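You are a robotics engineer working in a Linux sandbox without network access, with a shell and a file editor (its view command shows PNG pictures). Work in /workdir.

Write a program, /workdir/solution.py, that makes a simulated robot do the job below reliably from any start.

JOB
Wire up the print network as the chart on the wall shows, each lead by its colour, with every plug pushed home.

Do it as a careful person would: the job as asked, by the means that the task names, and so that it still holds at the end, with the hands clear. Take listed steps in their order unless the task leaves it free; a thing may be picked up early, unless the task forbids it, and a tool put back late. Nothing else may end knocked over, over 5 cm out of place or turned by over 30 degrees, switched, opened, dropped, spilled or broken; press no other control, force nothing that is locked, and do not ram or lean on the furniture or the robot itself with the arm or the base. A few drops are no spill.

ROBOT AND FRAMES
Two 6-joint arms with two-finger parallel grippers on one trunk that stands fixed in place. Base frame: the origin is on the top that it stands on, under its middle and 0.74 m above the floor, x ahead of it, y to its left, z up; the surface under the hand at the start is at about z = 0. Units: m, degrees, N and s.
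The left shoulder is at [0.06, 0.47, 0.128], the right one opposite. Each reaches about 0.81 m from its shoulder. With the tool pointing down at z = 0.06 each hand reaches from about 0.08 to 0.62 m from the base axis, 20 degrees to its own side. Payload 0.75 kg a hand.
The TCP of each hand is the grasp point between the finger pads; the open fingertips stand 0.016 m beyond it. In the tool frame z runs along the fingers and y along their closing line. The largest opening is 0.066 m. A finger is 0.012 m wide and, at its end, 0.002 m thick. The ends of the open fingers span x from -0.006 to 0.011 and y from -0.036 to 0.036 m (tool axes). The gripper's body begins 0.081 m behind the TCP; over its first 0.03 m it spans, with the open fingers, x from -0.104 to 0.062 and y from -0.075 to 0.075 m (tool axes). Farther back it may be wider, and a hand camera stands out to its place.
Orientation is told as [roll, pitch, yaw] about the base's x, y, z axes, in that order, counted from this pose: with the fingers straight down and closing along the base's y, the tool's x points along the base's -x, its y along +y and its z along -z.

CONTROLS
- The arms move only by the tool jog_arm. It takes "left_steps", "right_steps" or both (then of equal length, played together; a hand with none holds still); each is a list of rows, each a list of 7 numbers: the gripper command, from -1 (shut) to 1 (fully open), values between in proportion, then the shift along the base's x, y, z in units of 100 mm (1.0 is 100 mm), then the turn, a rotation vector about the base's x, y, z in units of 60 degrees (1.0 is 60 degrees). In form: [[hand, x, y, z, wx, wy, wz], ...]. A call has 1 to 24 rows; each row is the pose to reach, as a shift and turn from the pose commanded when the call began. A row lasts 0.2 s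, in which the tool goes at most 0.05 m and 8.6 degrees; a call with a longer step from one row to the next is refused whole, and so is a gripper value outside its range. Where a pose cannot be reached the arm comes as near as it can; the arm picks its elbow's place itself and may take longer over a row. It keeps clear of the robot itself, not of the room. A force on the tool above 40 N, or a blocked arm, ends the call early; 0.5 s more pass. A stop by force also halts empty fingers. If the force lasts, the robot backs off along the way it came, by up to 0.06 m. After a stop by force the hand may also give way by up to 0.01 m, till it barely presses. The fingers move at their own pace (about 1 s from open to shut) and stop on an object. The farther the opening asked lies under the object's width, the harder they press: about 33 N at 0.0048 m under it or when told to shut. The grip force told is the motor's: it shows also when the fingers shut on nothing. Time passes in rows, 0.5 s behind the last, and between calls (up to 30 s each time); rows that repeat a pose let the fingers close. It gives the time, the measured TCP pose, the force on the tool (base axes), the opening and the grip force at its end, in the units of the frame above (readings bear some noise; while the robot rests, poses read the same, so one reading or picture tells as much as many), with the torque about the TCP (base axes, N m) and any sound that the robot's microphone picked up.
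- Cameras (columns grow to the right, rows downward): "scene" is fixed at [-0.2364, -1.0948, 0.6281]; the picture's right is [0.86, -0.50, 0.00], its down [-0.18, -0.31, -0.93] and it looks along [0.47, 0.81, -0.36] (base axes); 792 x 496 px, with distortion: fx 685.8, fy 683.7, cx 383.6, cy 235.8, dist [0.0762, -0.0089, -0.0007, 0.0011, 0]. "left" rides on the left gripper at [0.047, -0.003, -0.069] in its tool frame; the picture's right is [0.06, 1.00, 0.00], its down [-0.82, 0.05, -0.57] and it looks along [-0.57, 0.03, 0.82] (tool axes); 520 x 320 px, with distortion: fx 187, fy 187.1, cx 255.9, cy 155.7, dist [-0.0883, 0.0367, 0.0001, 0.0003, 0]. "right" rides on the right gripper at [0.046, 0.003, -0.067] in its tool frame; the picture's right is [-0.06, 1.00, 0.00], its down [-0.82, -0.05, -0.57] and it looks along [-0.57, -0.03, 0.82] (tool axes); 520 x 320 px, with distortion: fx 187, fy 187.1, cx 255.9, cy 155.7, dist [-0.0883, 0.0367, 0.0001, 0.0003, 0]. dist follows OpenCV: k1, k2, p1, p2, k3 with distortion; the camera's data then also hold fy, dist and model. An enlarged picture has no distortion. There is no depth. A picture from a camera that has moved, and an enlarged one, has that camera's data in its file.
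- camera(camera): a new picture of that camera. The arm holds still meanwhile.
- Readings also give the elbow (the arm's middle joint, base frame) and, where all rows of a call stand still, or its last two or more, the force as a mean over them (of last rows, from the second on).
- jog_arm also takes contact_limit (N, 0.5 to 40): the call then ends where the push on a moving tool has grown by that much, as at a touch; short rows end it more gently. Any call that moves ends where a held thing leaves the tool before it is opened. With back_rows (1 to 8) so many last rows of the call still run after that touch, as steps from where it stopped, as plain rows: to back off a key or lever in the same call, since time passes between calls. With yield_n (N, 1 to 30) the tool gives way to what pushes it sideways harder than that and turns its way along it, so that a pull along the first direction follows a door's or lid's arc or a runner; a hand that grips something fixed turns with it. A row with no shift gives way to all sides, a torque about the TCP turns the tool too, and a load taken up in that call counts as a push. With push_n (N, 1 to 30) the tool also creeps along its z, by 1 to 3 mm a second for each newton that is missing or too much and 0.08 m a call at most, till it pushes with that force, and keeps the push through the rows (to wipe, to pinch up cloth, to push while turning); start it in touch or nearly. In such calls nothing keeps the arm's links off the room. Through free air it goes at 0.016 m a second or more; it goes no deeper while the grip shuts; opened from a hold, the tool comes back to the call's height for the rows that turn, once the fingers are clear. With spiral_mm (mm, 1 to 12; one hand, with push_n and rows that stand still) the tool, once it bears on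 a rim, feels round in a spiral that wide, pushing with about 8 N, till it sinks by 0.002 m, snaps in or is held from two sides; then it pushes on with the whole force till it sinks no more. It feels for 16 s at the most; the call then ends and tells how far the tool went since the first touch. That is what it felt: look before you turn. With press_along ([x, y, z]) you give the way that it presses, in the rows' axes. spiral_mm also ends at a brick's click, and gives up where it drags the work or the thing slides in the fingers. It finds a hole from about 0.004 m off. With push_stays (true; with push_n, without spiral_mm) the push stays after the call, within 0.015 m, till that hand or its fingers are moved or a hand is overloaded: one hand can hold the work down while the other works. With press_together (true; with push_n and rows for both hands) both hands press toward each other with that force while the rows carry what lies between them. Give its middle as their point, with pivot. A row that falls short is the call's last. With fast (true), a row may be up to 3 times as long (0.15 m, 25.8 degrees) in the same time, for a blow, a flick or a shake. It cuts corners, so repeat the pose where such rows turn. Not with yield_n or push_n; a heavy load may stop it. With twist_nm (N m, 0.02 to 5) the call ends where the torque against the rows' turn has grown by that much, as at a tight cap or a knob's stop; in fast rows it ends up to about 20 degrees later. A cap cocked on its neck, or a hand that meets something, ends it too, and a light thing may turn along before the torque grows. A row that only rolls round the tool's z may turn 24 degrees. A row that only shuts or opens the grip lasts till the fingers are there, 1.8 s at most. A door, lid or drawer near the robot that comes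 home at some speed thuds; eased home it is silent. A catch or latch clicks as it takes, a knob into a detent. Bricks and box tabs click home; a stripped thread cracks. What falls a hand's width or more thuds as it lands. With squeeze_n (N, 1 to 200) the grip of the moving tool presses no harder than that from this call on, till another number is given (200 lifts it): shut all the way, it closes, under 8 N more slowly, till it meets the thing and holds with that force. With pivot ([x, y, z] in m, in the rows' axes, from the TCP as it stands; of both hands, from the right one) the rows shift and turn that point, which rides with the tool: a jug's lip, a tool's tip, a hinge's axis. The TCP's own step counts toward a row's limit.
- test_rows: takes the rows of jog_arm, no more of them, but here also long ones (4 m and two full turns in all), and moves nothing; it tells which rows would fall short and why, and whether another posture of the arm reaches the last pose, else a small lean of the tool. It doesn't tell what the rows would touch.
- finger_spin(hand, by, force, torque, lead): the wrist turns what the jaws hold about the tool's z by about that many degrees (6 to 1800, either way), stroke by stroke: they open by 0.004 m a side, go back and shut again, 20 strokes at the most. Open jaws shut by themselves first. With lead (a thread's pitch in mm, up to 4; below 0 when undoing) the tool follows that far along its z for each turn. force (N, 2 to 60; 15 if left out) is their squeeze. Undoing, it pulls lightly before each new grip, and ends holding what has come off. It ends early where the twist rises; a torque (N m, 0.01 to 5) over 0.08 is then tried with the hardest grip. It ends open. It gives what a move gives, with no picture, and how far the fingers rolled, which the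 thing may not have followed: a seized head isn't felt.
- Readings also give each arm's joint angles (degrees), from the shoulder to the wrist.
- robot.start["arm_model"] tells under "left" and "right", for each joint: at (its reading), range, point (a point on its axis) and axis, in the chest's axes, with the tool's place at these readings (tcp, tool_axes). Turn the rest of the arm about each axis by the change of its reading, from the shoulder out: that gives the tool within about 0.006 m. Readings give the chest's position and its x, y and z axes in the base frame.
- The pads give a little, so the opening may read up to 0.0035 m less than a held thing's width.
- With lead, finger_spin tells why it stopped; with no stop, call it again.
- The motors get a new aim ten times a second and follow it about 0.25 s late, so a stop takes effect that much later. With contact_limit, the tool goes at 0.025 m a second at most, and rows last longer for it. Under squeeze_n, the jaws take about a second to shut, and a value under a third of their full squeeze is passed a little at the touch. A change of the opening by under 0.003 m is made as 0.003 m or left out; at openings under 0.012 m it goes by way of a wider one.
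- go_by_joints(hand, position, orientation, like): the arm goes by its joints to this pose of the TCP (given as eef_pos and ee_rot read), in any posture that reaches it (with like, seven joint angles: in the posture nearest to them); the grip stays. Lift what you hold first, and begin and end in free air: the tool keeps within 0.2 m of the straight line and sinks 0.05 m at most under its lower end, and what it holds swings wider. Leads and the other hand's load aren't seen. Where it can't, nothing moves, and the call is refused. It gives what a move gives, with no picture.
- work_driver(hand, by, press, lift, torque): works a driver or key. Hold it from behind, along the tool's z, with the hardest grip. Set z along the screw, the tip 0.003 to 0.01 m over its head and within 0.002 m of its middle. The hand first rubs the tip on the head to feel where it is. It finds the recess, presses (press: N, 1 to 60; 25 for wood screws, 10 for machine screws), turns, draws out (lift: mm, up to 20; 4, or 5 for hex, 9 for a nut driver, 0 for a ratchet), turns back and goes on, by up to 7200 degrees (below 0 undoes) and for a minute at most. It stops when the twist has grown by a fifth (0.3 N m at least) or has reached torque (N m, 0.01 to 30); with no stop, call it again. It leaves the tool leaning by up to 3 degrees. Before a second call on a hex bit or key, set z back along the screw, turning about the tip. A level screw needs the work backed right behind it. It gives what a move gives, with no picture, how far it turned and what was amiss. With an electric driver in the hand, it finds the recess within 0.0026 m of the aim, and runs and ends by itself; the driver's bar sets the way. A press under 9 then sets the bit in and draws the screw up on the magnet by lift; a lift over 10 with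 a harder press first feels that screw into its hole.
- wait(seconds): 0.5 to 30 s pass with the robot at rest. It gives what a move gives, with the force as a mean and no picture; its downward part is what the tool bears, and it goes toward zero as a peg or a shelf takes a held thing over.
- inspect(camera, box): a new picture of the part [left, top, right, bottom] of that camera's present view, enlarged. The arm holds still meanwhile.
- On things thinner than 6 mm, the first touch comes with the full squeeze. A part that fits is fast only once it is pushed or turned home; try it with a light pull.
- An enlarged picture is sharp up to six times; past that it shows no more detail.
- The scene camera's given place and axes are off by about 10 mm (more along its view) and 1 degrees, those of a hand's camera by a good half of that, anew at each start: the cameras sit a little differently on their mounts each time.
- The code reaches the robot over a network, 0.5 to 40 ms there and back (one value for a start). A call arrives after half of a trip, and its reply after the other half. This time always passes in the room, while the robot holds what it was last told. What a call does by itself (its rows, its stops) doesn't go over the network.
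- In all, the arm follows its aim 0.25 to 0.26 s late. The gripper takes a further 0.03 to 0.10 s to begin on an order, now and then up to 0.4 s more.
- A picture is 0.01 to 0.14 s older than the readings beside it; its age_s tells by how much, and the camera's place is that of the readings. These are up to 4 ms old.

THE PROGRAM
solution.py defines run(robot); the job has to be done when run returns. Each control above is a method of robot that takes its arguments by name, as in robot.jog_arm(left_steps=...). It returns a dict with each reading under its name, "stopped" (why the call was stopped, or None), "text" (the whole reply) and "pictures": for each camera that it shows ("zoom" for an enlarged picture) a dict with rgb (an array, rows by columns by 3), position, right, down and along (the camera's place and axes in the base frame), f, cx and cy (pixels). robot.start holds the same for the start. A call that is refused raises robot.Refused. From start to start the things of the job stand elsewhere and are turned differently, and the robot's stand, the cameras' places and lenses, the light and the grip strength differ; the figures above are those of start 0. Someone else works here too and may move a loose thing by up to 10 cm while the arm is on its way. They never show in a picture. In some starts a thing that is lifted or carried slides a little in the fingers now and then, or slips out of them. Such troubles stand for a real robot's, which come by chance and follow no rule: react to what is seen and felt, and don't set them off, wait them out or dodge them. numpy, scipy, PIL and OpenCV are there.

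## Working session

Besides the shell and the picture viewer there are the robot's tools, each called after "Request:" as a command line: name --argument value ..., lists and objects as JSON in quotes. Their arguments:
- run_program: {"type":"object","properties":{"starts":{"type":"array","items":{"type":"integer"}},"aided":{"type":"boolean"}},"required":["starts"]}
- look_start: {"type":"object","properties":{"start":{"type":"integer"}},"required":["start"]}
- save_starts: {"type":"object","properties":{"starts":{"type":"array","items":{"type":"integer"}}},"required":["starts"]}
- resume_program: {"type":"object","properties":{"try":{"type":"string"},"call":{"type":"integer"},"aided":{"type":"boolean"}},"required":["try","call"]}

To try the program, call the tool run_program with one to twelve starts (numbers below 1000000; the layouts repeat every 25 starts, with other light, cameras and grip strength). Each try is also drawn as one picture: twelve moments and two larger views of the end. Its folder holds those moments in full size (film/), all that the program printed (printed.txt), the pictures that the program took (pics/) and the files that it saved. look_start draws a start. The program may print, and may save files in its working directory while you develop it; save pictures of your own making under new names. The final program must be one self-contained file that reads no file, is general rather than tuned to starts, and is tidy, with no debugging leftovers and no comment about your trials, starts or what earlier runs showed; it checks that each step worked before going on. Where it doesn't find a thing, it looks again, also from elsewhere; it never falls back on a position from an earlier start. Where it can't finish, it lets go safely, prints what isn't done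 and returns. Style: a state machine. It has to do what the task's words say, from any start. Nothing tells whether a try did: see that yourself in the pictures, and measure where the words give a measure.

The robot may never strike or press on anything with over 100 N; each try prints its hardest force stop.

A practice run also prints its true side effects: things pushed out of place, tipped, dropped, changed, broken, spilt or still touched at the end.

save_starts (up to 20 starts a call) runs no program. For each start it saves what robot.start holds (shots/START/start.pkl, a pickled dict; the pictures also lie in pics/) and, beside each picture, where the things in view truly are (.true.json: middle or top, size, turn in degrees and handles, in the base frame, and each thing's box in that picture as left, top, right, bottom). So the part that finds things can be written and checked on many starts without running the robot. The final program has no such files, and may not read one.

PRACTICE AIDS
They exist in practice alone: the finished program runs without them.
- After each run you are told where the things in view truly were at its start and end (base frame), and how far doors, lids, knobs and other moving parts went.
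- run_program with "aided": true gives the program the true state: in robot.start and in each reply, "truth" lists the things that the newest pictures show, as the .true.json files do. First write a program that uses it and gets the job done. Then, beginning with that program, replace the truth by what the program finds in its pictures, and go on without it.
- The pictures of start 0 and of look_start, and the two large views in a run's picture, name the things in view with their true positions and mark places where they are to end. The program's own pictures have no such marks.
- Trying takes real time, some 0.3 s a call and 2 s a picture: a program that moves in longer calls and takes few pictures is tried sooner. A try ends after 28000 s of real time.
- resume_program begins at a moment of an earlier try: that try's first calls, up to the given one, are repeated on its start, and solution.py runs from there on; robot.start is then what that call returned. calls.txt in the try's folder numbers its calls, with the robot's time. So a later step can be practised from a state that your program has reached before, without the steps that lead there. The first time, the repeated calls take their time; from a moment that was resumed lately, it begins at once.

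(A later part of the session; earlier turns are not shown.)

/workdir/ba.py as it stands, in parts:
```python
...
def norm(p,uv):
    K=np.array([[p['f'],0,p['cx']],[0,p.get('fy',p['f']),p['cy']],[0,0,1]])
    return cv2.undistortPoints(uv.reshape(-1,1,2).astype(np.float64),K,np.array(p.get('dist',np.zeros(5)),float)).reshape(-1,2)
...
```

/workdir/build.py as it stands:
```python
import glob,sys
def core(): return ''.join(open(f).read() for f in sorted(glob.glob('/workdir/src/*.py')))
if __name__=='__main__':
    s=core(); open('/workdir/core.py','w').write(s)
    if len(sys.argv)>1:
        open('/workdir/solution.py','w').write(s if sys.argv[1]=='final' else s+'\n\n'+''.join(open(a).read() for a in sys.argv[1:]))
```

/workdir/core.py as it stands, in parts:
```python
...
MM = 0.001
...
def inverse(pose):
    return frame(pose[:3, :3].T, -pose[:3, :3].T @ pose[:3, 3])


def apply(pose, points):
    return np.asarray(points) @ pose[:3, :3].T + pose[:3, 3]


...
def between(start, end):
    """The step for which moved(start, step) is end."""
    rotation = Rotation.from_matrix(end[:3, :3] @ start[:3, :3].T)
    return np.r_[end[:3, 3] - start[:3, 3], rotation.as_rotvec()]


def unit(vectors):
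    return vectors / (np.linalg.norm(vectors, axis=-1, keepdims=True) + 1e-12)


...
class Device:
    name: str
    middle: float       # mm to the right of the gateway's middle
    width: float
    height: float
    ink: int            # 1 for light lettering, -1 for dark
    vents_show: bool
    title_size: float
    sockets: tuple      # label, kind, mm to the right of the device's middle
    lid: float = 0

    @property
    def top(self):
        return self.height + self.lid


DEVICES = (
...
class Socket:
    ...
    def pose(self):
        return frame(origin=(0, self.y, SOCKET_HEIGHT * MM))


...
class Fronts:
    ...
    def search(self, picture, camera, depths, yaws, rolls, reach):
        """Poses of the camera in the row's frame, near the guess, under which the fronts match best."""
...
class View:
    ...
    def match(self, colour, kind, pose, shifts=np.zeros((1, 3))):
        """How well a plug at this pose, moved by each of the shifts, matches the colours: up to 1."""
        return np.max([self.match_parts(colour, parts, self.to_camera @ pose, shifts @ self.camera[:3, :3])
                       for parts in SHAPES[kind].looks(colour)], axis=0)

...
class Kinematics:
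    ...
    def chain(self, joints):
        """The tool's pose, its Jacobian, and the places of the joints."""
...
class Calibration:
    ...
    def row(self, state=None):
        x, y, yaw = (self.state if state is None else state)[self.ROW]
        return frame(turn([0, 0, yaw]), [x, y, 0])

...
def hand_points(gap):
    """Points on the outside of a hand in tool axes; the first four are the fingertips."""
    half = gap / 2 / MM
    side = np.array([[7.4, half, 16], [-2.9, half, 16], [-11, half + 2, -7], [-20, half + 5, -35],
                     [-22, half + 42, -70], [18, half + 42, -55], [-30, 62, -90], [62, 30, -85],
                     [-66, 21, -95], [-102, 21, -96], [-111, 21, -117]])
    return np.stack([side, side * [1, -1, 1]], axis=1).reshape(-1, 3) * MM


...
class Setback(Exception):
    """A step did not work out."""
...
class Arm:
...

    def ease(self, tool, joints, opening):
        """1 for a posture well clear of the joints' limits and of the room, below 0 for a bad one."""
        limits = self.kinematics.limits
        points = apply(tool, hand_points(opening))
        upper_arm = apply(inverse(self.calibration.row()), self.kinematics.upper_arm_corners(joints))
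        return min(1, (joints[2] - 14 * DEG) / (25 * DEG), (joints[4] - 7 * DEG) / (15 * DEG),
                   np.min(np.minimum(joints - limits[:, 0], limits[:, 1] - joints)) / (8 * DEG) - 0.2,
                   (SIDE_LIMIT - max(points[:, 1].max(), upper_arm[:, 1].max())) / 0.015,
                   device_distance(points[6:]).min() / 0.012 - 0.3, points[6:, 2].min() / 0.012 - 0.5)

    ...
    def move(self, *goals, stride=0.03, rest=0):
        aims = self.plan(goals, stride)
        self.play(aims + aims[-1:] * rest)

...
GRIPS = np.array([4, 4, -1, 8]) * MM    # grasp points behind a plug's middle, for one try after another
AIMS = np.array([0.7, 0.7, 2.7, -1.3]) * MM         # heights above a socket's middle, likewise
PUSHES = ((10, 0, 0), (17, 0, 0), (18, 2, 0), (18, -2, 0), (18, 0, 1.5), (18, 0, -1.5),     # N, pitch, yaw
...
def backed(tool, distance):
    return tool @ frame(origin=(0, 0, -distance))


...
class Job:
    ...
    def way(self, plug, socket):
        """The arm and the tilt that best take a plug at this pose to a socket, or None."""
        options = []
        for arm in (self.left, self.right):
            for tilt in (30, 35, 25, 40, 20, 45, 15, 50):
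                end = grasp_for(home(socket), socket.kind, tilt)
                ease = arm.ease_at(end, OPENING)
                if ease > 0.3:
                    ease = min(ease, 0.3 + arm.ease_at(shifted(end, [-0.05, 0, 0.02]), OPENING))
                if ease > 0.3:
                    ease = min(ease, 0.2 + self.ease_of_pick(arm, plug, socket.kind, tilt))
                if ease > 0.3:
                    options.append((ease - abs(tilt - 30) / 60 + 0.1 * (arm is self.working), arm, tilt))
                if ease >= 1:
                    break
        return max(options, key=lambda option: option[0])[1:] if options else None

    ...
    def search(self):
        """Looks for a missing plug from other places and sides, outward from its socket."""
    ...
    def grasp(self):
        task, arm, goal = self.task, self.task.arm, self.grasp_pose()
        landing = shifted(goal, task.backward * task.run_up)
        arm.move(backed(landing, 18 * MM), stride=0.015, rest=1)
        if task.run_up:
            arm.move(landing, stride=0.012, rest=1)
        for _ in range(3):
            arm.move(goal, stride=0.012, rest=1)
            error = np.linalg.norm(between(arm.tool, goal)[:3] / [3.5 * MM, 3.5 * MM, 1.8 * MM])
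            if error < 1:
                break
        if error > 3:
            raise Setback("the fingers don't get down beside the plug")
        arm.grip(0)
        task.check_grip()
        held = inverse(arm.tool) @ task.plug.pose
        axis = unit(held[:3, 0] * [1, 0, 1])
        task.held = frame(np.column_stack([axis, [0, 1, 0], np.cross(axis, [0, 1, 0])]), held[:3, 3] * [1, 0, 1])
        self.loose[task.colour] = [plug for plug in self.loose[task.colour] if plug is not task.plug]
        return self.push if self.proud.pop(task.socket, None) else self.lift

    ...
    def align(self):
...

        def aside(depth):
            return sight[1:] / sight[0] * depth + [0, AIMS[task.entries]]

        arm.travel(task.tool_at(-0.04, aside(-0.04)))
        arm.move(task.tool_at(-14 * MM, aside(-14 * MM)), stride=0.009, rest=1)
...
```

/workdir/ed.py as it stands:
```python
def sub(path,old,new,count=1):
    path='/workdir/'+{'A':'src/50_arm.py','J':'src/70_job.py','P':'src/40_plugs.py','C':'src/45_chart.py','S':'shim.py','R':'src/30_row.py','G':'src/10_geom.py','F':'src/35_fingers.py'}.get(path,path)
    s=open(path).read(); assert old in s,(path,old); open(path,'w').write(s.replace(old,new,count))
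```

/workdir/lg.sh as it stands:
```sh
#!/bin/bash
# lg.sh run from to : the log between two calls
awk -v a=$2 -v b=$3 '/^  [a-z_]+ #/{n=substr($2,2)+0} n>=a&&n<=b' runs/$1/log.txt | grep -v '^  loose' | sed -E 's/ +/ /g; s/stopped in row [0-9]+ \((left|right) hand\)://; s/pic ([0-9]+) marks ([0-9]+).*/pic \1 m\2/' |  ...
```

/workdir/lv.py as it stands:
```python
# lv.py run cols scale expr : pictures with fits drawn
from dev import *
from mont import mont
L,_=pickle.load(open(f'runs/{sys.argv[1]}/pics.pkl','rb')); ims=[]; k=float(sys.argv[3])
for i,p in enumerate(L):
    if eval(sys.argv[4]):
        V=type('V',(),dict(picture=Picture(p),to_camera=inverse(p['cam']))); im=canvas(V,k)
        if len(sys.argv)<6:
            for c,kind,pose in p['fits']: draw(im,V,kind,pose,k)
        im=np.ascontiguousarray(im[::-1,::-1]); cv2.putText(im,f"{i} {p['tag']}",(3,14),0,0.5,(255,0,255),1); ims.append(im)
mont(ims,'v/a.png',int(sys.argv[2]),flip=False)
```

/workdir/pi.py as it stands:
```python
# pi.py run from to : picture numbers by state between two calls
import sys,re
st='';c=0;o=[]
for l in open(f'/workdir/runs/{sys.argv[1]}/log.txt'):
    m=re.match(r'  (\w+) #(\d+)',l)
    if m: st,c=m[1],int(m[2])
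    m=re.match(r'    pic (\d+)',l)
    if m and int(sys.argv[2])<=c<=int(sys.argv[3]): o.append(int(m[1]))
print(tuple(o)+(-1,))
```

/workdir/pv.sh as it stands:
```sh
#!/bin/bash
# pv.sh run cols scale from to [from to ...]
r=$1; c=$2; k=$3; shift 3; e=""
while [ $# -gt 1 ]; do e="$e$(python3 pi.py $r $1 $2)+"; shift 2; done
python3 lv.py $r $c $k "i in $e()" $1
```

View /workdir/v/s1.png

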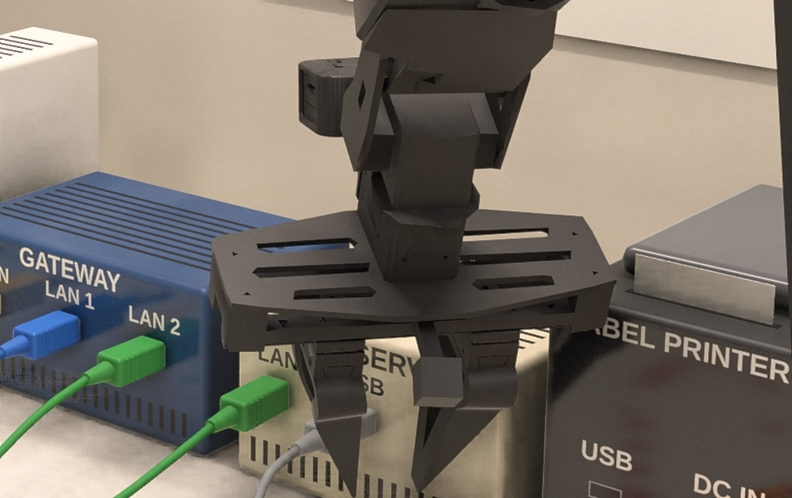

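View /workdir/v/s0.png

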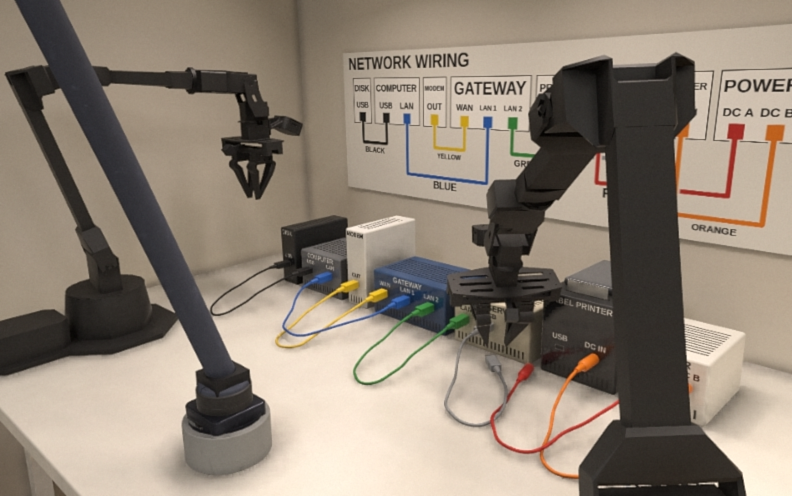

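```bash
cd /workdir && echo '{}' > cfg.json && cat > t1.py <<'E'
from dev import *
import glob,collections
st=pickle.load(open('shots/0/start.pkl','rb'))
K={h:Kinematics(st['arm_model'][h],st['chest position']) for h in('left','right')}
D=collections.defaultdict(list)
for f in sorted(glob.glob('runs/03[02]_*/moves.pkl')):
    for m in pickle.load(open(f,'rb')):
        if m['state'] in('enter','push') or m['stopped']: continue
        k=K[m['hand']]; e=m['aims'][-1]-m['q']; fr=m['fr']; e=e-np.clip(e,-fr,fr)
        d=np.linalg.norm((k.chain(m['q'])[1]@e)[:3])*1e3
        D[m['state']].append((d,f[5:16],m['call']))
for s,v in D.items():
    v.sort(reverse=True); print(s,len(v),np.percentile([x[0] for x in v],[50,90,99]).round(1),[(round(a,1),b,c) for a,b,c in v[:5]])
E
python3 t1.py; cat ed.py; cat sm.py
```

```text
calibrate 96 [2.6 5.  7.8] [(np.float64(8.9), '030_start2/', 6), (np.float64(7.8), '030_start2/', 17), (np.float64(6.3), '030_start1/', 12), (np.float64(5.6), '030_start0/', 10), (np.float64(5.5), '032_start14', 8)]
read_chart 24 [2.7 5.2 8. ] [(np.float64(8.8), '030_start1/', 23), (np.float64(5.4), '030_start1/', 26), (np.float64(5.3), '030_start1/', 25), (np.float64(5.2), '032_start0/', 23), (np.float64(5.1), '030_start0/', 23)]
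survey 40 [2.3 6.  8.9] [(np.float64(9.0), '032_start0/', 35), (np.float64(8.8), '030_start0/', 35), (np.float64(6.5), '032_start11', 32), (np.float64(6.4), '030_start2/', 35), (np.float64(5.9), '030_start2/', 33)]
approach 313 [2.2 4.2 7.8] [(np.float64(14.2), '030_start2/', 207), (np.float64(14.1), '030_start1/', 270), (np.float64(10.6), '030_start3/', 268), (np.float64(7.8), '030_start1/', 271), (np.float64(7.7), '030_start1/', 324)]
grasp 412 [1.  2.5 6.1] [(np.float64(15.5), '032_start12', 336), (np.float64(15.3), '032_start12', 345), (np.float64(15.3), '032_start12', 327), (np.float64(14.9), '032_start12', 362), (np.float64(6.2), '032_start12', 426)]
lift 125 [1.8 3.9 5.5] [(np.float64(6.6), '032_start12', 440), (np.float64(5.5), '032_start0/', 402), (np.float64(5.4), '030_start2/', 189), (np.float64(4.7), '030_start2/', 238), (np.float64(4.7), '030_start1/', 135)]
examine 134 [1.5 3.1 7.4] [(np.float64(10.3), '030_start3/', 366), (np.float64(8.1), '030_start1/', 279), (np.float64(6.0), '030_start1/', 407), (np.float64(4.6), '030_start0/', 233), (np.float64(4.2), '030_start1/', 257)]
align 725 [0.9 2.1 3.6] [(np.float64(5.4), '030_start2/', 281), (np.float64(4.7), '032_start0/', 145), (np.float64(4.1), '030_start3/', 369), (np.float64(4.1), '032_start0/', 218), (np.float64(4.1), '032_start0/', 328)]
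release 359 [ 1.6  5.2 10.9] [(np.float64(17.0), '030_start3/', 266), (np.float64(15.7), '030_start0/', 484), (np.float64(13.7), '030_start3/', 383), (np.float64(11.7), '030_start1/', 298), (np.float64(10.2), '030_start0/', 485)]
put_down 22 [1.7 3.4 5.7] [(np.float64(6.2), '030_start1/', 202), (np.float64(3.7), '030_start0/', 116), (np.float64(3.4), '030_start0/', 146), (np.float64(2.9), '030_start0/', 206), (np.float64(2.8), '030_start0/', 446)]
withdraw 24 [ 1.9 12.3 16.8] [(np.float64(17.1), '030_start3/', 409), (np.float64(15.7), '030_start0/', 482), (np.float64(13.4), '030_start0/', 305), (np.float64(9.9), '030_start0/', 483), (np.float64(4.4), '030_start2/', 276)]
check 72 [ 3.   9.4 13.5] [(np.float64(15.4), '030_start3/', 419), (np.float64(12.8), '030_start1/', 428), (np.float64(12.0), '030_start2/', 502), (np.float64(11.6), '032_start11', 377), (np.float64(11.3), '032_start14', 381)]
finish 16 [1.2 3.  3.9] [(np.float64(3.9), '030_start2/', 510), (np.float64(3.6), '032_start14', 387), (np.float64(2.4), '032_start11', 383), (np.float64(2.1), '030_start1/', 434), (np.float64(2.0), '030_start0/', 500)]
search 6 [1.7 8.  8.7] [(np.float64(8.7), '030_start1/', 396), (np.float64(7.3), '030_start1/', 398), (np.float64(1.8), '030_start1/', 390), (np.float64(1.6), '032_start12', 397), (np.float64(0.8), '030_start1/', 392)]
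def sub(path,old,new,count=1):
    path='/workdir/'+{'A':'src/50_arm.py','J':'src/70_job.py','P':'src/40_plugs.py','C':'src/45_chart.py','S':'shim.py','R':'src/30_row.py','G':'src/10_geom.py','F':'src/35_fingers.py'}.get(path,path)
    s=open(path).read(); assert old in s,(path,old); open(path,'w').write(s.replace(old,new,count))
# sm.py RUNPREFIX [v]: one line for each plug (v) or only the troubles
import sys,re,glob
v=len(sys.argv)>2
for d in sorted(glob.glob(f'/workdir/runs/{sys.argv[1]}*')):
    try: L=open(d+'/log.txt').read().split('\n')
    except: continue
    print('###',d.split('/')[-1],[l for l in L if l.startswith('END')])
    cur=None; st=''; out=[]; bad=False; chk=[]
    def flush():
        global cur,bad
        if cur and (v or bad): print(cur)
        cur=None; bad=False
    tip=None
    for l in L:
        m=re.match(r'  (\w+) #(\d+)',l)
        if l.startswith('=='):
            flush(); cur=re.sub(r'\s+',' ',l[3:]); cur=re.sub(r'\[ ?(\S+) (\S+) (\S+) \S+ \S+ (\S+?) ?\]',lambda m:'(%.0f,%.0f,%.0f;%.0f)'%tuple(map(float,m.groups())),cur); bad='INDIRECT' in l; continue
        if m:
            if st=='align' and tip and cur: cur+=' at(%s,%s,%s)'%tuple(tip[:3])
            if st=='push' and cur: cur+=' push%d->(%s,%s,%s)'%(n-1,*tip[:3]); bad|=n>7
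            st=m[1]; n=0
            if st=='approach' and cur: cur='#'+m[2]+' '+cur
            if st in('withdraw','put_down') and cur: cur+=' '+st.upper()+'#'+m[2]; bad=True
            if st in ('check','search','finish'): flush()
            if 'RUNUP' in l: cur+=' RU'+l.split()[-1]
            if st=='search': print('  SEARCH #'+m[2])
            continue
        t=re.search(r'tip \[([^\]]*)\]',l)
        if t:
            tip=t[1].split(); n+=1
            if st=='enter' and n==1: cur+=' E:%s(%s,%s,%s)'%('snap' if 'snap' in l else 'sank' if 'sank' in l else 'none',*tip[:3])
        if 'held [' in l and st=='examine' and cur:
            h=re.search(r'held \[([^\]]*)\] (\S+)',l); x=h[1].split(); cur+=' h(%s,%s,%s|%s)'%(x[0],x[2],x[4],h[2])
        if 'INSOCKET' in l and st=='check': x=l.split(); chk.append('' if abs(float(x[-3])-.5)<1.6 and float(x[-1])>.55 and abs(float(x[-5]))<7 else ' '.join(x[1:-6])+':'+x[-5]+'°/'+x[-3]+'/'+x[-1])
        if 'SETBACK' in l:
            if cur: cur+=' !!'+re.sub(r' [A-Z][A-Z 12]+ (Setback|Unreachable)',':',l[13:150]).split(' -> ')[0]; bad=True
            else: print(l[:200])
        elif re.search('leant|blocked|limit|thud|Error|left the|heard: (?!snap)',l):
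            s=' <<'+re.sub(r'.*gap \S+','',l)[:90]+'>>'
            if cur: cur+=s; bad=True
            else: print(l[:200])
    flush(); print('  check',len(chk),' '.join(c for c in chk if c))
```

```bash
cd /workdir && ./lg.sh 032_start0 303 366 170; ./pv.sh 032_start0 4 0.6 303 362
```

```text
 choose #303 t=492.9
== grey PRINT SERVER USB right 20 [ -38.6 -153.3 5.9 0.7 1.4 23.1] 0.63
 approach #303 t=492.9
 pic 64 m385
 grasp #306 t=496.5
 #307 err [-6.5 -2.9 16.3] F [-4. -5.6 1.9] gap 25.9 
 #308 err [-0.1 0.2 0.7] F [-4.6 -6.4 1.1] gap 25.9 
 #309 err [1.5 0.6 0.9] F [-4. -4.1 2.6] gap 14.7 
 lift #309 t=500.0
 pic 65 m237
 covered 0.00
 examine #311 t=502.1
 pic 66 m0
 held [ 1.8 -0. -15.1 0.1 -0.5 0.2] 0.96 was 0.94 [ 2.3 -16.3 -2.6] gap 14.7 33.5
 align #313 t=504.4
 #314 tip [-39.3 2.1 27.8 -0.1 0.3 0.4] F [ 6.8 9.7 -2.1] gap 14.7 
 #315 tip [-15.4 0.6 12.3 0.1 -0.1 -0.3] F [-5. -5.7 1. ] gap 14.7 
 pic 67 m548
 held [ 2.5 -0.2 -15.6 0.2 -2.9 0.5] 0.96 was 0.94 [ 1.8 -15.1 -0.5] gap 14.7 33.2
 #317 tip [-7.5 -0. 8.2 0.1 -0.1 -0.3] F [-5.4 -6.2 0.4] gap 14.7 
 #318 tip [-3.8 0.2 2.9 -0.1 0.2 0.2] F [-5.3 -5.6 1. ] gap 14.7 
 #319 tip [-2.5 0.9 1.4 -0.1 -0. 0.3] F [-4.7 -7.1 1.3] gap 14.7 
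 #320 tip [-1.1 1.4 2.8 0.1 -0. 0. ] F [-5.7 -7.7 -0.6] gap 14.7 
 enter #320 t=511.0
 #321 tip [-1. 3.7 1.6 -0.3 2.1 2.6] F [-10.4 2.6 -2. ] gap 14.7 the right went: [0.0009, -0.0006, 0.0004]
 #322 tip [-1.4 3.3 1.1 -0.4 2.2 2.8] F [-2.2 -2.7 -0.4] gap 14.7  the force on the tool changed by as much as was asked; the commanded pose now lies on the row's line, a
 withdraw #322 t=529.2
 #323 tip [-23.8 17.2 -4.8 -0. 1.6 1.6] F [3.2 3.8 1.1] gap 14.7 
 #324 tip [-39.4 1. 7.5 -0. -0.2 -0.1] F [ 5.2 7.1 -1.6] gap 14.7 
 examine #324 t=531.5
 pic 68 m0
 held [ 1.2 0. -14.8 0. 1.8 -0.1] 0.96 was 0.97 [ 1.8 -15.1 -0.5] gap 14.7 33.6
 align #326 t=533.2
 #327 tip [-38.4 5.1 26.7 -0.2 0.6 0.6] F [ 6.4 8.6 -1.4] gap 14.7 
 #328 tip [-16. -1.2 10.7 0.1 -0.1 -0.1] F [-4. -6.9 0.9] gap 14.7 
 pic 69 m551
 held [ 2.2 -0.1 -15.6 0.7 -0.8 0.2] 0.93 was 0.93 [ 1.2 -14.8 1.8] gap 14.7 33.3
 #330 tip [-9. 0.9 6.7 -0.1 -0.2 -0. ] F [-4.5 -5.6 0.6] gap 14.7 
 #331 tip [-4. -1.3 4.5 -0.2 0. -0.2] F [-5.8 -6.2 1. ] gap 14.7 
 #332 tip [-2.3 2. 3.7 0.4 -0.2 0.2] F [-2.3 -2.9 1.9] gap 14.7 
 #333 tip [-1.6 0.9 1.3 0.2 -0. 0.1] F [-4.7 -4.4 -0.6] gap 15.0 
 #334 tip [-2. -0.9 0.4 -0.4 0.1 -0.1] F [-5. -7.1 -0.1] gap 14.7 
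 #335 tip [-2.2 0.4 1.9 -0.3 0.1 -0. ] F [-4.6 -7.1 0.1] gap 14.7 
 enter #335 t=541.4
 #336 tip [-0.8 4.8 0.6 -0.8 1.9 3.5] F [-6.2 8.9 3.8] gap 14.7 the right went: [0.0011, -0.0014, 0.0014]
 #337 tip [-1.2 4.5 0.2 -0.8 2.1 3.5] F [-2.4 -2.4 -0.9] gap 14.7  the force on the tool changed by as much as was asked; the commanded pose now lies on the row's line, a
 withdraw #337 t=559.8
 #338 tip [-22.9 18.9 -3.4 -0.2 1.3 2. ] F [1.4 2.6 1.8] gap 14.7 
 #339 tip [-38.6 1.6 8.4 -0.3 -0.2 0. ] F [ 5.5 7.5 -2.9] gap 14.7 
 examine #339 t=562.1
 pic 70 m0
 held [ 0.8 -0. -15.1 0.5 7.4 -0.2] 0.99 was 0.98 [ 1.2 -14.8 1.8] gap 14.7 32.4
 align #341 t=563.8
 #342 tip [-40.6 2.2 25.1 -0.1 0.2 0.5] F [ 6.1 9.9 -1.7] gap 14.7 
 #343 tip [-14.5 0.2 9.8 -0. 0.3 -0.1] F [-4.4 -6. 1.3] gap 14.7 
 pic 71 m595
 held [ 2.1 -0.2 -16.2 -0.1 5.3 -0.1] 0.80 was 0.87 [ 0.8 -15.1 7.4] gap 14.7 33.4
 #345 tip [-8.7 0.5 7.2 -0. -0. -0.1] F [-4.2 -6. 0.6] gap 14.7 
 #346 tip [-5.2 0.4 4.4 0.1 -0.1 -0.3] F [-4.4 -6.5 -0.2] gap 14.7 
 #347 tip [-1.8 0.3 4.9 -0. -0. 0.2] F [-4.5 -6.6 0.7] gap 14.7 
 #348 tip [-1.5 0.6 4.5 0.1 0.1 0.2] F [-3.8 -4.8 1.5] gap 14.7 
 #349 tip [-1.4 0.9 4.9 0.2 -0.2 0.1] F [-2.4 -4.2 1. ] gap 14.7 
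 enter #349 t=571.3
 #350 tip [-1. 5.2 -0.8 0.4 1.2 2.5] F [-15.9 -1.2 8.9] gap 14.7 the right went: [0.0004, 0.0007, -0.002]
 #351 tip [-1.9 5.1 -2.5 0.2 1.5 2.6] F [-1.3 -0.9 -2.2] gap 14.7  the force on the tool changed by as much as was asked; the commanded pose now lies on the row's line, a
 withdraw #351 t=589.8
 #352 tip [-21.3 20.5 -1. 1.1 0.5 1.6] F [1. 0.2 2.6] gap 14.7 
 #353 tip [-38.7 -0.2 10. 0. -0.1 -0. ] F [ 5.4 7.7 -4. ] gap 14.7 
 examine #353 t=592.2
 pic 72 m228
 held [ 1.1 -0.1 -15.4 0.4 7. -0.4] 1.00 was 1.00 [ 0.8 -15.1 7.4] gap 14.7 33.6
 align #355 t=593.9
 #356 tip [-39.4 1.9 20.1 -0.1 0.2 0.1] F [ 0.1 -1.9 1. ] gap 14.7 
 #357 tip [-15.1 0.7 8.9 -0.4 -0.1 -0.2] F [-4.9 -6.1 0.9] gap 14.7 
 pic 73 m596
 held [ 1.9 -0.3 -16.6 0.5 8.3 -0.5] 0.95 was 0.93 [ 1.1 -15.4 7. ] gap 14.7 32.8
 #359 tip [-8.8 1.6 3. 0.2 0.2 0.2] F [-4.5 -6.3 1.5] gap 14.7 
 #360 tip [-4.2 1.3 0.9 0.2 -0.2 0.1] F [-3.8 -5.5 0.8] gap 14.7 
 #361 tip [-2.9 0.1 -0.5 0.1 -0. -0. ] F [-4.5 -7. -0.5] gap 14.7 
 enter #361 t=599.8
 #362 tip [ 3.5 0.7 -0.5 -0.4 1. 2.7] F [-12.2 -0.5 1.2] gap 14.7 the right went: [0.0048, -0.002, 0.0]
 #363 tip [ 3.6 0.3 -0.7 -0.5 1.1 2.7] F [-1.1 -2.1 -0.5] gap 14.7  the force on the tool changed by as much as was asked; the commanded pose now lies on the row's line, 
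 push #363 t=618.2
 #364 tip [ 3.8 0.6 -0.1 0.3 -0. 0.4] F [-9.8 0.8 -1.3] gap 14.7 
 #365 tip [ 4.1 0.6 -0.1 0.1 -0.2 0.4] F [-16.6 -6.3 -5.8] gap 14.7 
 #366 tip [ 7.7 0.2 -0.5 -0.3 0.9 0.8] F [-17.4 -3.7 -7.6] gap 14.7 heard: snap
 #367 tip [ 7.8 -0.3 -0.7 -0.1 0.9 0.4] F [1.1 5.4 2.6] gap 14.7 
```

View /workdir/v/a.png

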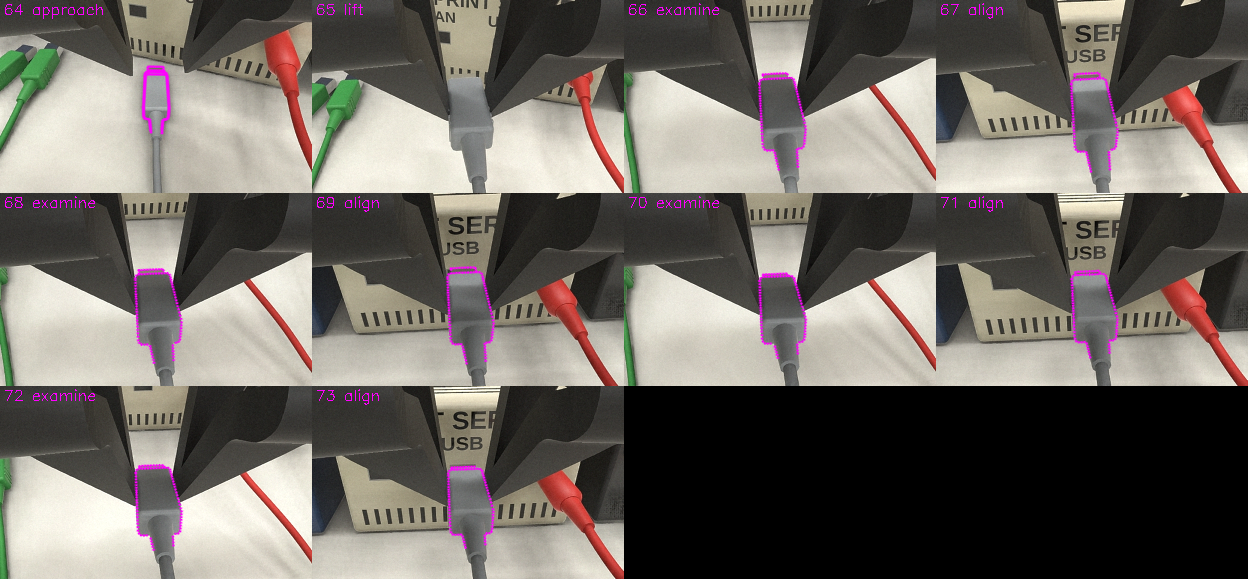

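```bash
cd /workdir && cat > es.py <<'E'
# es.py RUNS...: statistics of entries
import sys,re,glob,numpy as np
Y=dict(zip(['DISK USB','COMPUTER USB','COMPUTER LAN','MODEM OUT','GATEWAY WAN','GATEWAY LAN 1','GATEWAY LAN 2','PRINT SERVER LAN','PRINT SERVER USB','PRINT SERVER DC IN','LABEL PRINTER USB','LABEL PRINTER DC IN','POWER DC A','POWER DC B'],range(14)))
rows=[]
for pre in sys.argv[1:]:
  for d in sorted(glob.glob(f'/workdir/runs/{pre}*')):
    try: L=open(d+'/log.txt').read().split('\n')
    except: continue
    st='';tip=None
    for i,l in enumerate(L):
        m=re.match(r'== (\w+) (.*) (left|right) (-?\d+)',l)
        if m: sock,hand,tilt=m[2],m[3],int(m[4]); k=0
        m=re.match(r'  (\w+) #(\d+)',l)
        if m:
            st=m[1]
            if st=='enter':
                w=re.search(r'went: \[([^\]]*)\]',L[i+1]); e=re.search(r'tip \[([^\]]*)\]',L[i+1])
                if not w or not e: continue
                nxt=next((x.split()[0] for x in L[i+1:] if re.match(r'  (\w+) #(\d+)',x)),'')
                rows.append((Y[sock],hand,tilt,k,nxt=='push',tip,np.array(eval('['+w[1]+']'))*1e3,np.array(e[1].split(),float),d[-12:],m[2])); k+=1
        t=re.search(r'tip \[([^\]]*)\]',l)
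        if t: tip=np.array(t[1].split(),float)
np.set_printoptions(precision=1,suppress=True,floatmode='fixed')
for key in sorted({r[:2] for r in rows}):
    R=[r for r in rows if r[:2]==key]; G=[r for r in R if r[4]]
    if not G: print(key,'none'); continue
    a=np.array([r[5][:3] for r in G]); w=np.array([r[6] for r in G]); e=np.array([r[7] for r in G])
    print(list(Y)[key[0]].ljust(19),key[1][0],len(G),'/',len(R),'at',a.mean(0),'went',w.mean(0)[1:],'sd',w.std(0)[1:],'end',e.mean(0)[[1,2,4,5]],'sd',e.std(0)[1:3])
for r in rows:
    if not r[4]: print('  FAIL',list(Y)[r[0]],*r[1:4],r[5][:3],r[6],r[7][[0,1,2,4,5]],*r[8:])
E
python3 es.py 029 030 032
```

```text
DISK USB            l 9 / 10 at [-1.1 -0.4  1.8] went [0.0 0.2] sd [0.4 0.4] end [-0.3  0.1  0.8  0.3] sd [0.3 0.4]
COMPUTER USB        l 10 / 10 at [-1.5 -0.1  1.9] went [0.1 0.2] sd [0.3 0.5] end [-0.3  0.6  1.1  0.1] sd [0.2 0.8]
COMPUTER LAN        l 10 / 10 at [-1.7 -0.2  1.7] went [-0.0  0.1] sd [0.2 0.2] end [-0.2  0.8  0.3  0.1] sd [0.3 0.4]
MODEM OUT           l 10 / 11 at [-1.9 -0.2  1.5] went [-0.0  0.4] sd [0.6 0.6] end [-0.5  0.6  0.9  0.0] sd [0.2 0.5]
GATEWAY WAN         l 10 / 12 at [-1.7 -0.4  1.8] went [0.1 0.2] sd [0.4 0.4] end [-0.4  0.4  1.1 -0.1] sd [0.2 0.3]
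GATEWAY LAN 1       l 11 / 11 at [-1.7 -0.3  1.9] went [0.2 1.6] sd [1.1 2.2] end [-2.3  2.4  1.4 -1.0] sd [3.5 2.6]
GATEWAY LAN 1       r 2 / 14 at [-0.5 -0.8  1.4] went [-1.2  4.2] sd [1.6 0.3] end [3.9 3.5 2.0 2.8] sd [0.8 0.7]
GATEWAY LAN 2       l 4 / 4 at [-0.8  0.1  2.1] went [0.4 0.0] sd [0.4 1.0] end [-0.4  1.0  0.9  0.2] sd [0.4 0.2]
GATEWAY LAN 2       r 6 / 6 at [-2.0  0.1  1.0] went [-1.1 -0.1] sd [0.5 0.8] end [0.9 0.2 1.2 1.2] sd [0.2 0.4]
PRINT SERVER LAN    l 2 / 2 at [-1.2  0.5  0.0] went [ 0.4 -0.0] sd [0.1 0.2] end [-0.8  0.5  0.6 -0.3] sd [0.1 0.5]
PRINT SERVER LAN    r 8 / 8 at [-2.0  0.1  1.5] went [-0.6  0.0] sd [0.6 0.6] end [0.6 0.0 1.1 0.6] sd [0.5 0.6]
PRINT SERVER USB    r 11 / 15 at [-1.7  0.3  1.5] went [-1.6 -0.1] sd [0.4 0.8] end [ 0.7 -0.3  1.6  1.7] sd [0.6 0.9]
PRINT SERVER DC IN  r 12 / 12 at [-1.8  0.1  1.7] went [-0.5 -0.3] sd [0.2 1.1] end [ 0.4 -0.2  1.9  0.8] sd [0.2 1.2]
LABEL PRINTER USB   r 11 / 13 at [-1.8  0.1  1.7] went [-0.9  0.6] sd [0.5 1.3] end [0.5 0.8 1.2 0.8] sd [0.4 1.1]
LABEL PRINTER DC IN r 10 / 10 at [-1.7  0.1  1.5] went [-0.1 -0.0] sd [0.3 0.8] end [0.2 0.2 1.3 0.4] sd [0.2 0.5]
POWER DC A          r 10 / 10 at [-2.1 -0.1  1.3] went [-0.1 -0.4] sd [0.3 0.5] end [0.1 0.1 0.7 0.4] sd [0.1 0.8]
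POWER DC B          r 10 / 10 at [-1.8  0.2  1.5] went [-0.2  0.0] sd [0.2 0.5] end [0.1 0.2 1.5 0.2] sd [0.1 0.8]
  FAIL LABEL PRINTER USB right 30 0 [-3.3  0.2  1.4] [ 0.1 -0.9  0.3] [ 2.1  2.5 -0.4  1.1  1.8] s/029_start0 326
  FAIL GATEWAY LAN 1 right 30 0 [-0.3  0.9  2.8] [ 0.2  4.4 -3.8] [ 2.5 10.7 -3.3  1.3  1.6] s/029_start0 504
  FAIL GATEWAY LAN 1 right 30 1 [-1.3 -0.0  2.5] [0.3 0.4 2.4] [ 1.9 10.7  4.8  1.5  7.3] s/029_start0 518
  FAIL GATEWAY LAN 1 right 30 0 [-2.6  0.8  1.0] [ 0.7  0.1 -0.4] [ 2.9 10.9 -1.1  2.1  6.2] s/029_start0 565
  FAIL GATEWAY LAN 1 right 30 1 [-1.3  0.8  4.6] [ 0.3  5.6 -2.8] [ 2.6 14.4  0.9  1.2  2.5] s/029_start0 581
  FAIL GATEWAY LAN 1 right 30 2 [-0.4  0.5  4.6] [ 0.0  2.9 -3.3] [ 2.4 10.9  3.5  1.4  1.3] s/029_start0 596
  FAIL GATEWAY LAN 1 right 30 3 [-0.7  0.2 -0.7] [ 0.4  0.4 -3.0] [ 2.7  6.4 -7.2  2.5  3.5] s/029_start0 608
  FAIL GATEWAY LAN 1 right 30 0 [-2.3 -0.2  1.6] [ -0.3  -1.4 -14.8] [  2.1   3.5 -14.6   0.8   1.4] s/029_start0 635
  FAIL GATEWAY LAN 1 right 30 1 [-1.3  1.3  1.6] [-0.1 -0.8 -4.9] [ 1.9  6.3 -7.4  2.0  4.3] s/029_start0 648
  FAIL GATEWAY LAN 1 right 30 2 [-2.6  0.3  2.9] [ 1.3 -2.2 -1.5] [ 3.2  4.6 -0.2  2.4  2.3] s/029_start0 660
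  FAIL GATEWAY LAN 1 right 30 3 [-1.1  1.4  1.6] [ 0.0  7.6 -5.5] [ 1.8 14.0 -5.4  1.4  3.4] s/029_start0 673
  FAIL GATEWAY LAN 1 right 30 0 [-1.2 -0.9  0.6] [-0.2  2.3 -7.4] [ 1.7  8.4 -6.9  1.4  2.0] s/029_start0 699
  FAIL GATEWAY LAN 1 right 30 2 [-1.4  1.3  5.1] [ 0.6  5.2 -3.7] [10.7 16.8 -0.3  1.8  4.3] s/029_start0 727
  FAIL DISK USB left 20 0 [-2.3  0.3  2.0] [3.9 0.2 0.7] [ 5.6 -0.5  2.7  2.1 -0.5] s/030_start0 480
  FAIL MODEM OUT left 40 0 [-3.3 -0.4  1.0] [0.3 0.5 1.2] [-1.0 -3.2  1.0  1.1 -1.3] s/030_start1 364
  FAIL PRINT SERVER USB right 30 0 [-1.9  0.2  1.9] [ 0.8 -3.2  0.8] [ 1.3  4.0 -0.6  1.9  4.2] s/030_start2 138
  FAIL GATEWAY WAN left 30 0 [-0.6 -0.1  2.4] [ 0.5 -1.7  0.0] [ 0.2 -7.2 -0.8  1.4 -1.9] s/030_start2 273
  FAIL GATEWAY WAN left 30 1 [-2.1 -0.1  1.4] [ 2.3 -0.8  1.1] [ 2.2 -1.2  0.7  2.5  1.1] s/030_start2 286
  FAIL LABEL PRINTER USB right 25 0 [-2.8  0.4  1.8] [ 1.5 -1.6 -0.5] [ 1.1  0.9 -2.0  2.0  1.5] s/030_start2 480
  FAIL PRINT SERVER USB right 20 0 [-1.1  1.4  2.8] [ 0.9 -0.6  0.4] [-1.0  3.7  1.6  2.1  2.6] s/032_start0 320
  FAIL PRINT SERVER USB right 20 1 [-2.2  0.4  1.9] [ 1.1 -1.4  1.4] [-0.8  4.8  0.6  1.9  3.5] s/032_start0 335
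  FAIL PRINT SERVER USB right 20 2 [-1.4  0.9  4.9] [ 0.4  0.7 -2.0] [-1.0  5.2 -0.8  1.2  2.5] s/032_start0 349
```

```bash
cd /workdir && cat > e5.py <<'E'
from ed import sub
sub('A',"""[-22, half + 42, -70], [18, half + 42, -55], [-30, 62, -90], [62, 30, -85],
                     [-66, 21, -95], [-102, 21, -96], [-111, 21, -117]])""",
"""[-22, half + 42, -70], [18, half + 42, -55], [-25, 77, -85], [25, 77, -85], [-30, 50, -85],
                     [62, 30, -85], [-66, 21, -95], [-102, 21, -96], [-111, 21, -117]])""")
sub('J',"""        options = []
        for arm in (self.left, self.right):
            for tilt in (30, 35, 25, 40, 20, 45, 15, 50):
""","""        options, liked = [], TILTS[self.setbacks[socket] % len(TILTS)]
        for arm in (self.left, self.right):
            for tilt in sorted(range(15, 51, 5), key=lambda tilt: abs(tilt - liked - 1)):
""")
sub('J',"ease - abs(tilt - 30) / 60","ease - abs(tilt - liked) / 60")
sub('J',"AIMS = np.array","TILTS = (30, 30, 40, 25)                # of the hand, likewise\nAIMS = np.array")
sub('J',"""        arm.move(backed(landing, 18 * MM), stride=0.015, rest=1)
        if task.run_up:
            arm.move(landing, stride=0.012, rest=1)
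        for _ in range(3):
            arm.move(goal, stride=0.012, rest=1)
            error = np.linalg.norm(between(arm.tool, goal)[:3] / [3.5 * MM, 3.5 * MM, 1.8 * MM])
            if error < 1:
                break
""","""        for pose in [backed(landing, 18 * MM), *[landing] * (task.run_up > 0), *[goal] * 3]:
            arm.move(pose, stride=0.014, rest=1)
            if np.linalg.norm(between(arm.tool, pose)[:3]) > 10 * MM:
                raise Setback("something is in the hand's way")
            error = np.linalg.norm(between(arm.tool, goal)[:3] / [3.5 * MM, 3.5 * MM, 1.8 * MM])
            if error < 1:
                break
""")
sub('J',"""
        def aside(depth):
            return sight[1:] / sight[0] * depth + [0, AIMS[task.entries]]
""","""        reach = unit(task.socket.pose[:2, 3] - arm.shoulder[:2])
        skid = 2 * MM * reach[0] * reach[1]         # an arm that pushes at a slant slides toward its own line

        def aside(depth):
            return sight[1:] / sight[0] * depth + [-skid, AIMS[task.entries]]
""")
sub('A',"""    def ease(self, tool, joints, opening):""","""    @property
    def shoulder(self):
        return apply(inverse(self.calibration.row()), self.kinematics.points[0])

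    def ease(self, tool, joints, opening):""")
E
python3 e5.py && python3 build.py shim.py && python3 build.py && python3 -c "import solution" && cat cfg.json
```

```text
{}
```

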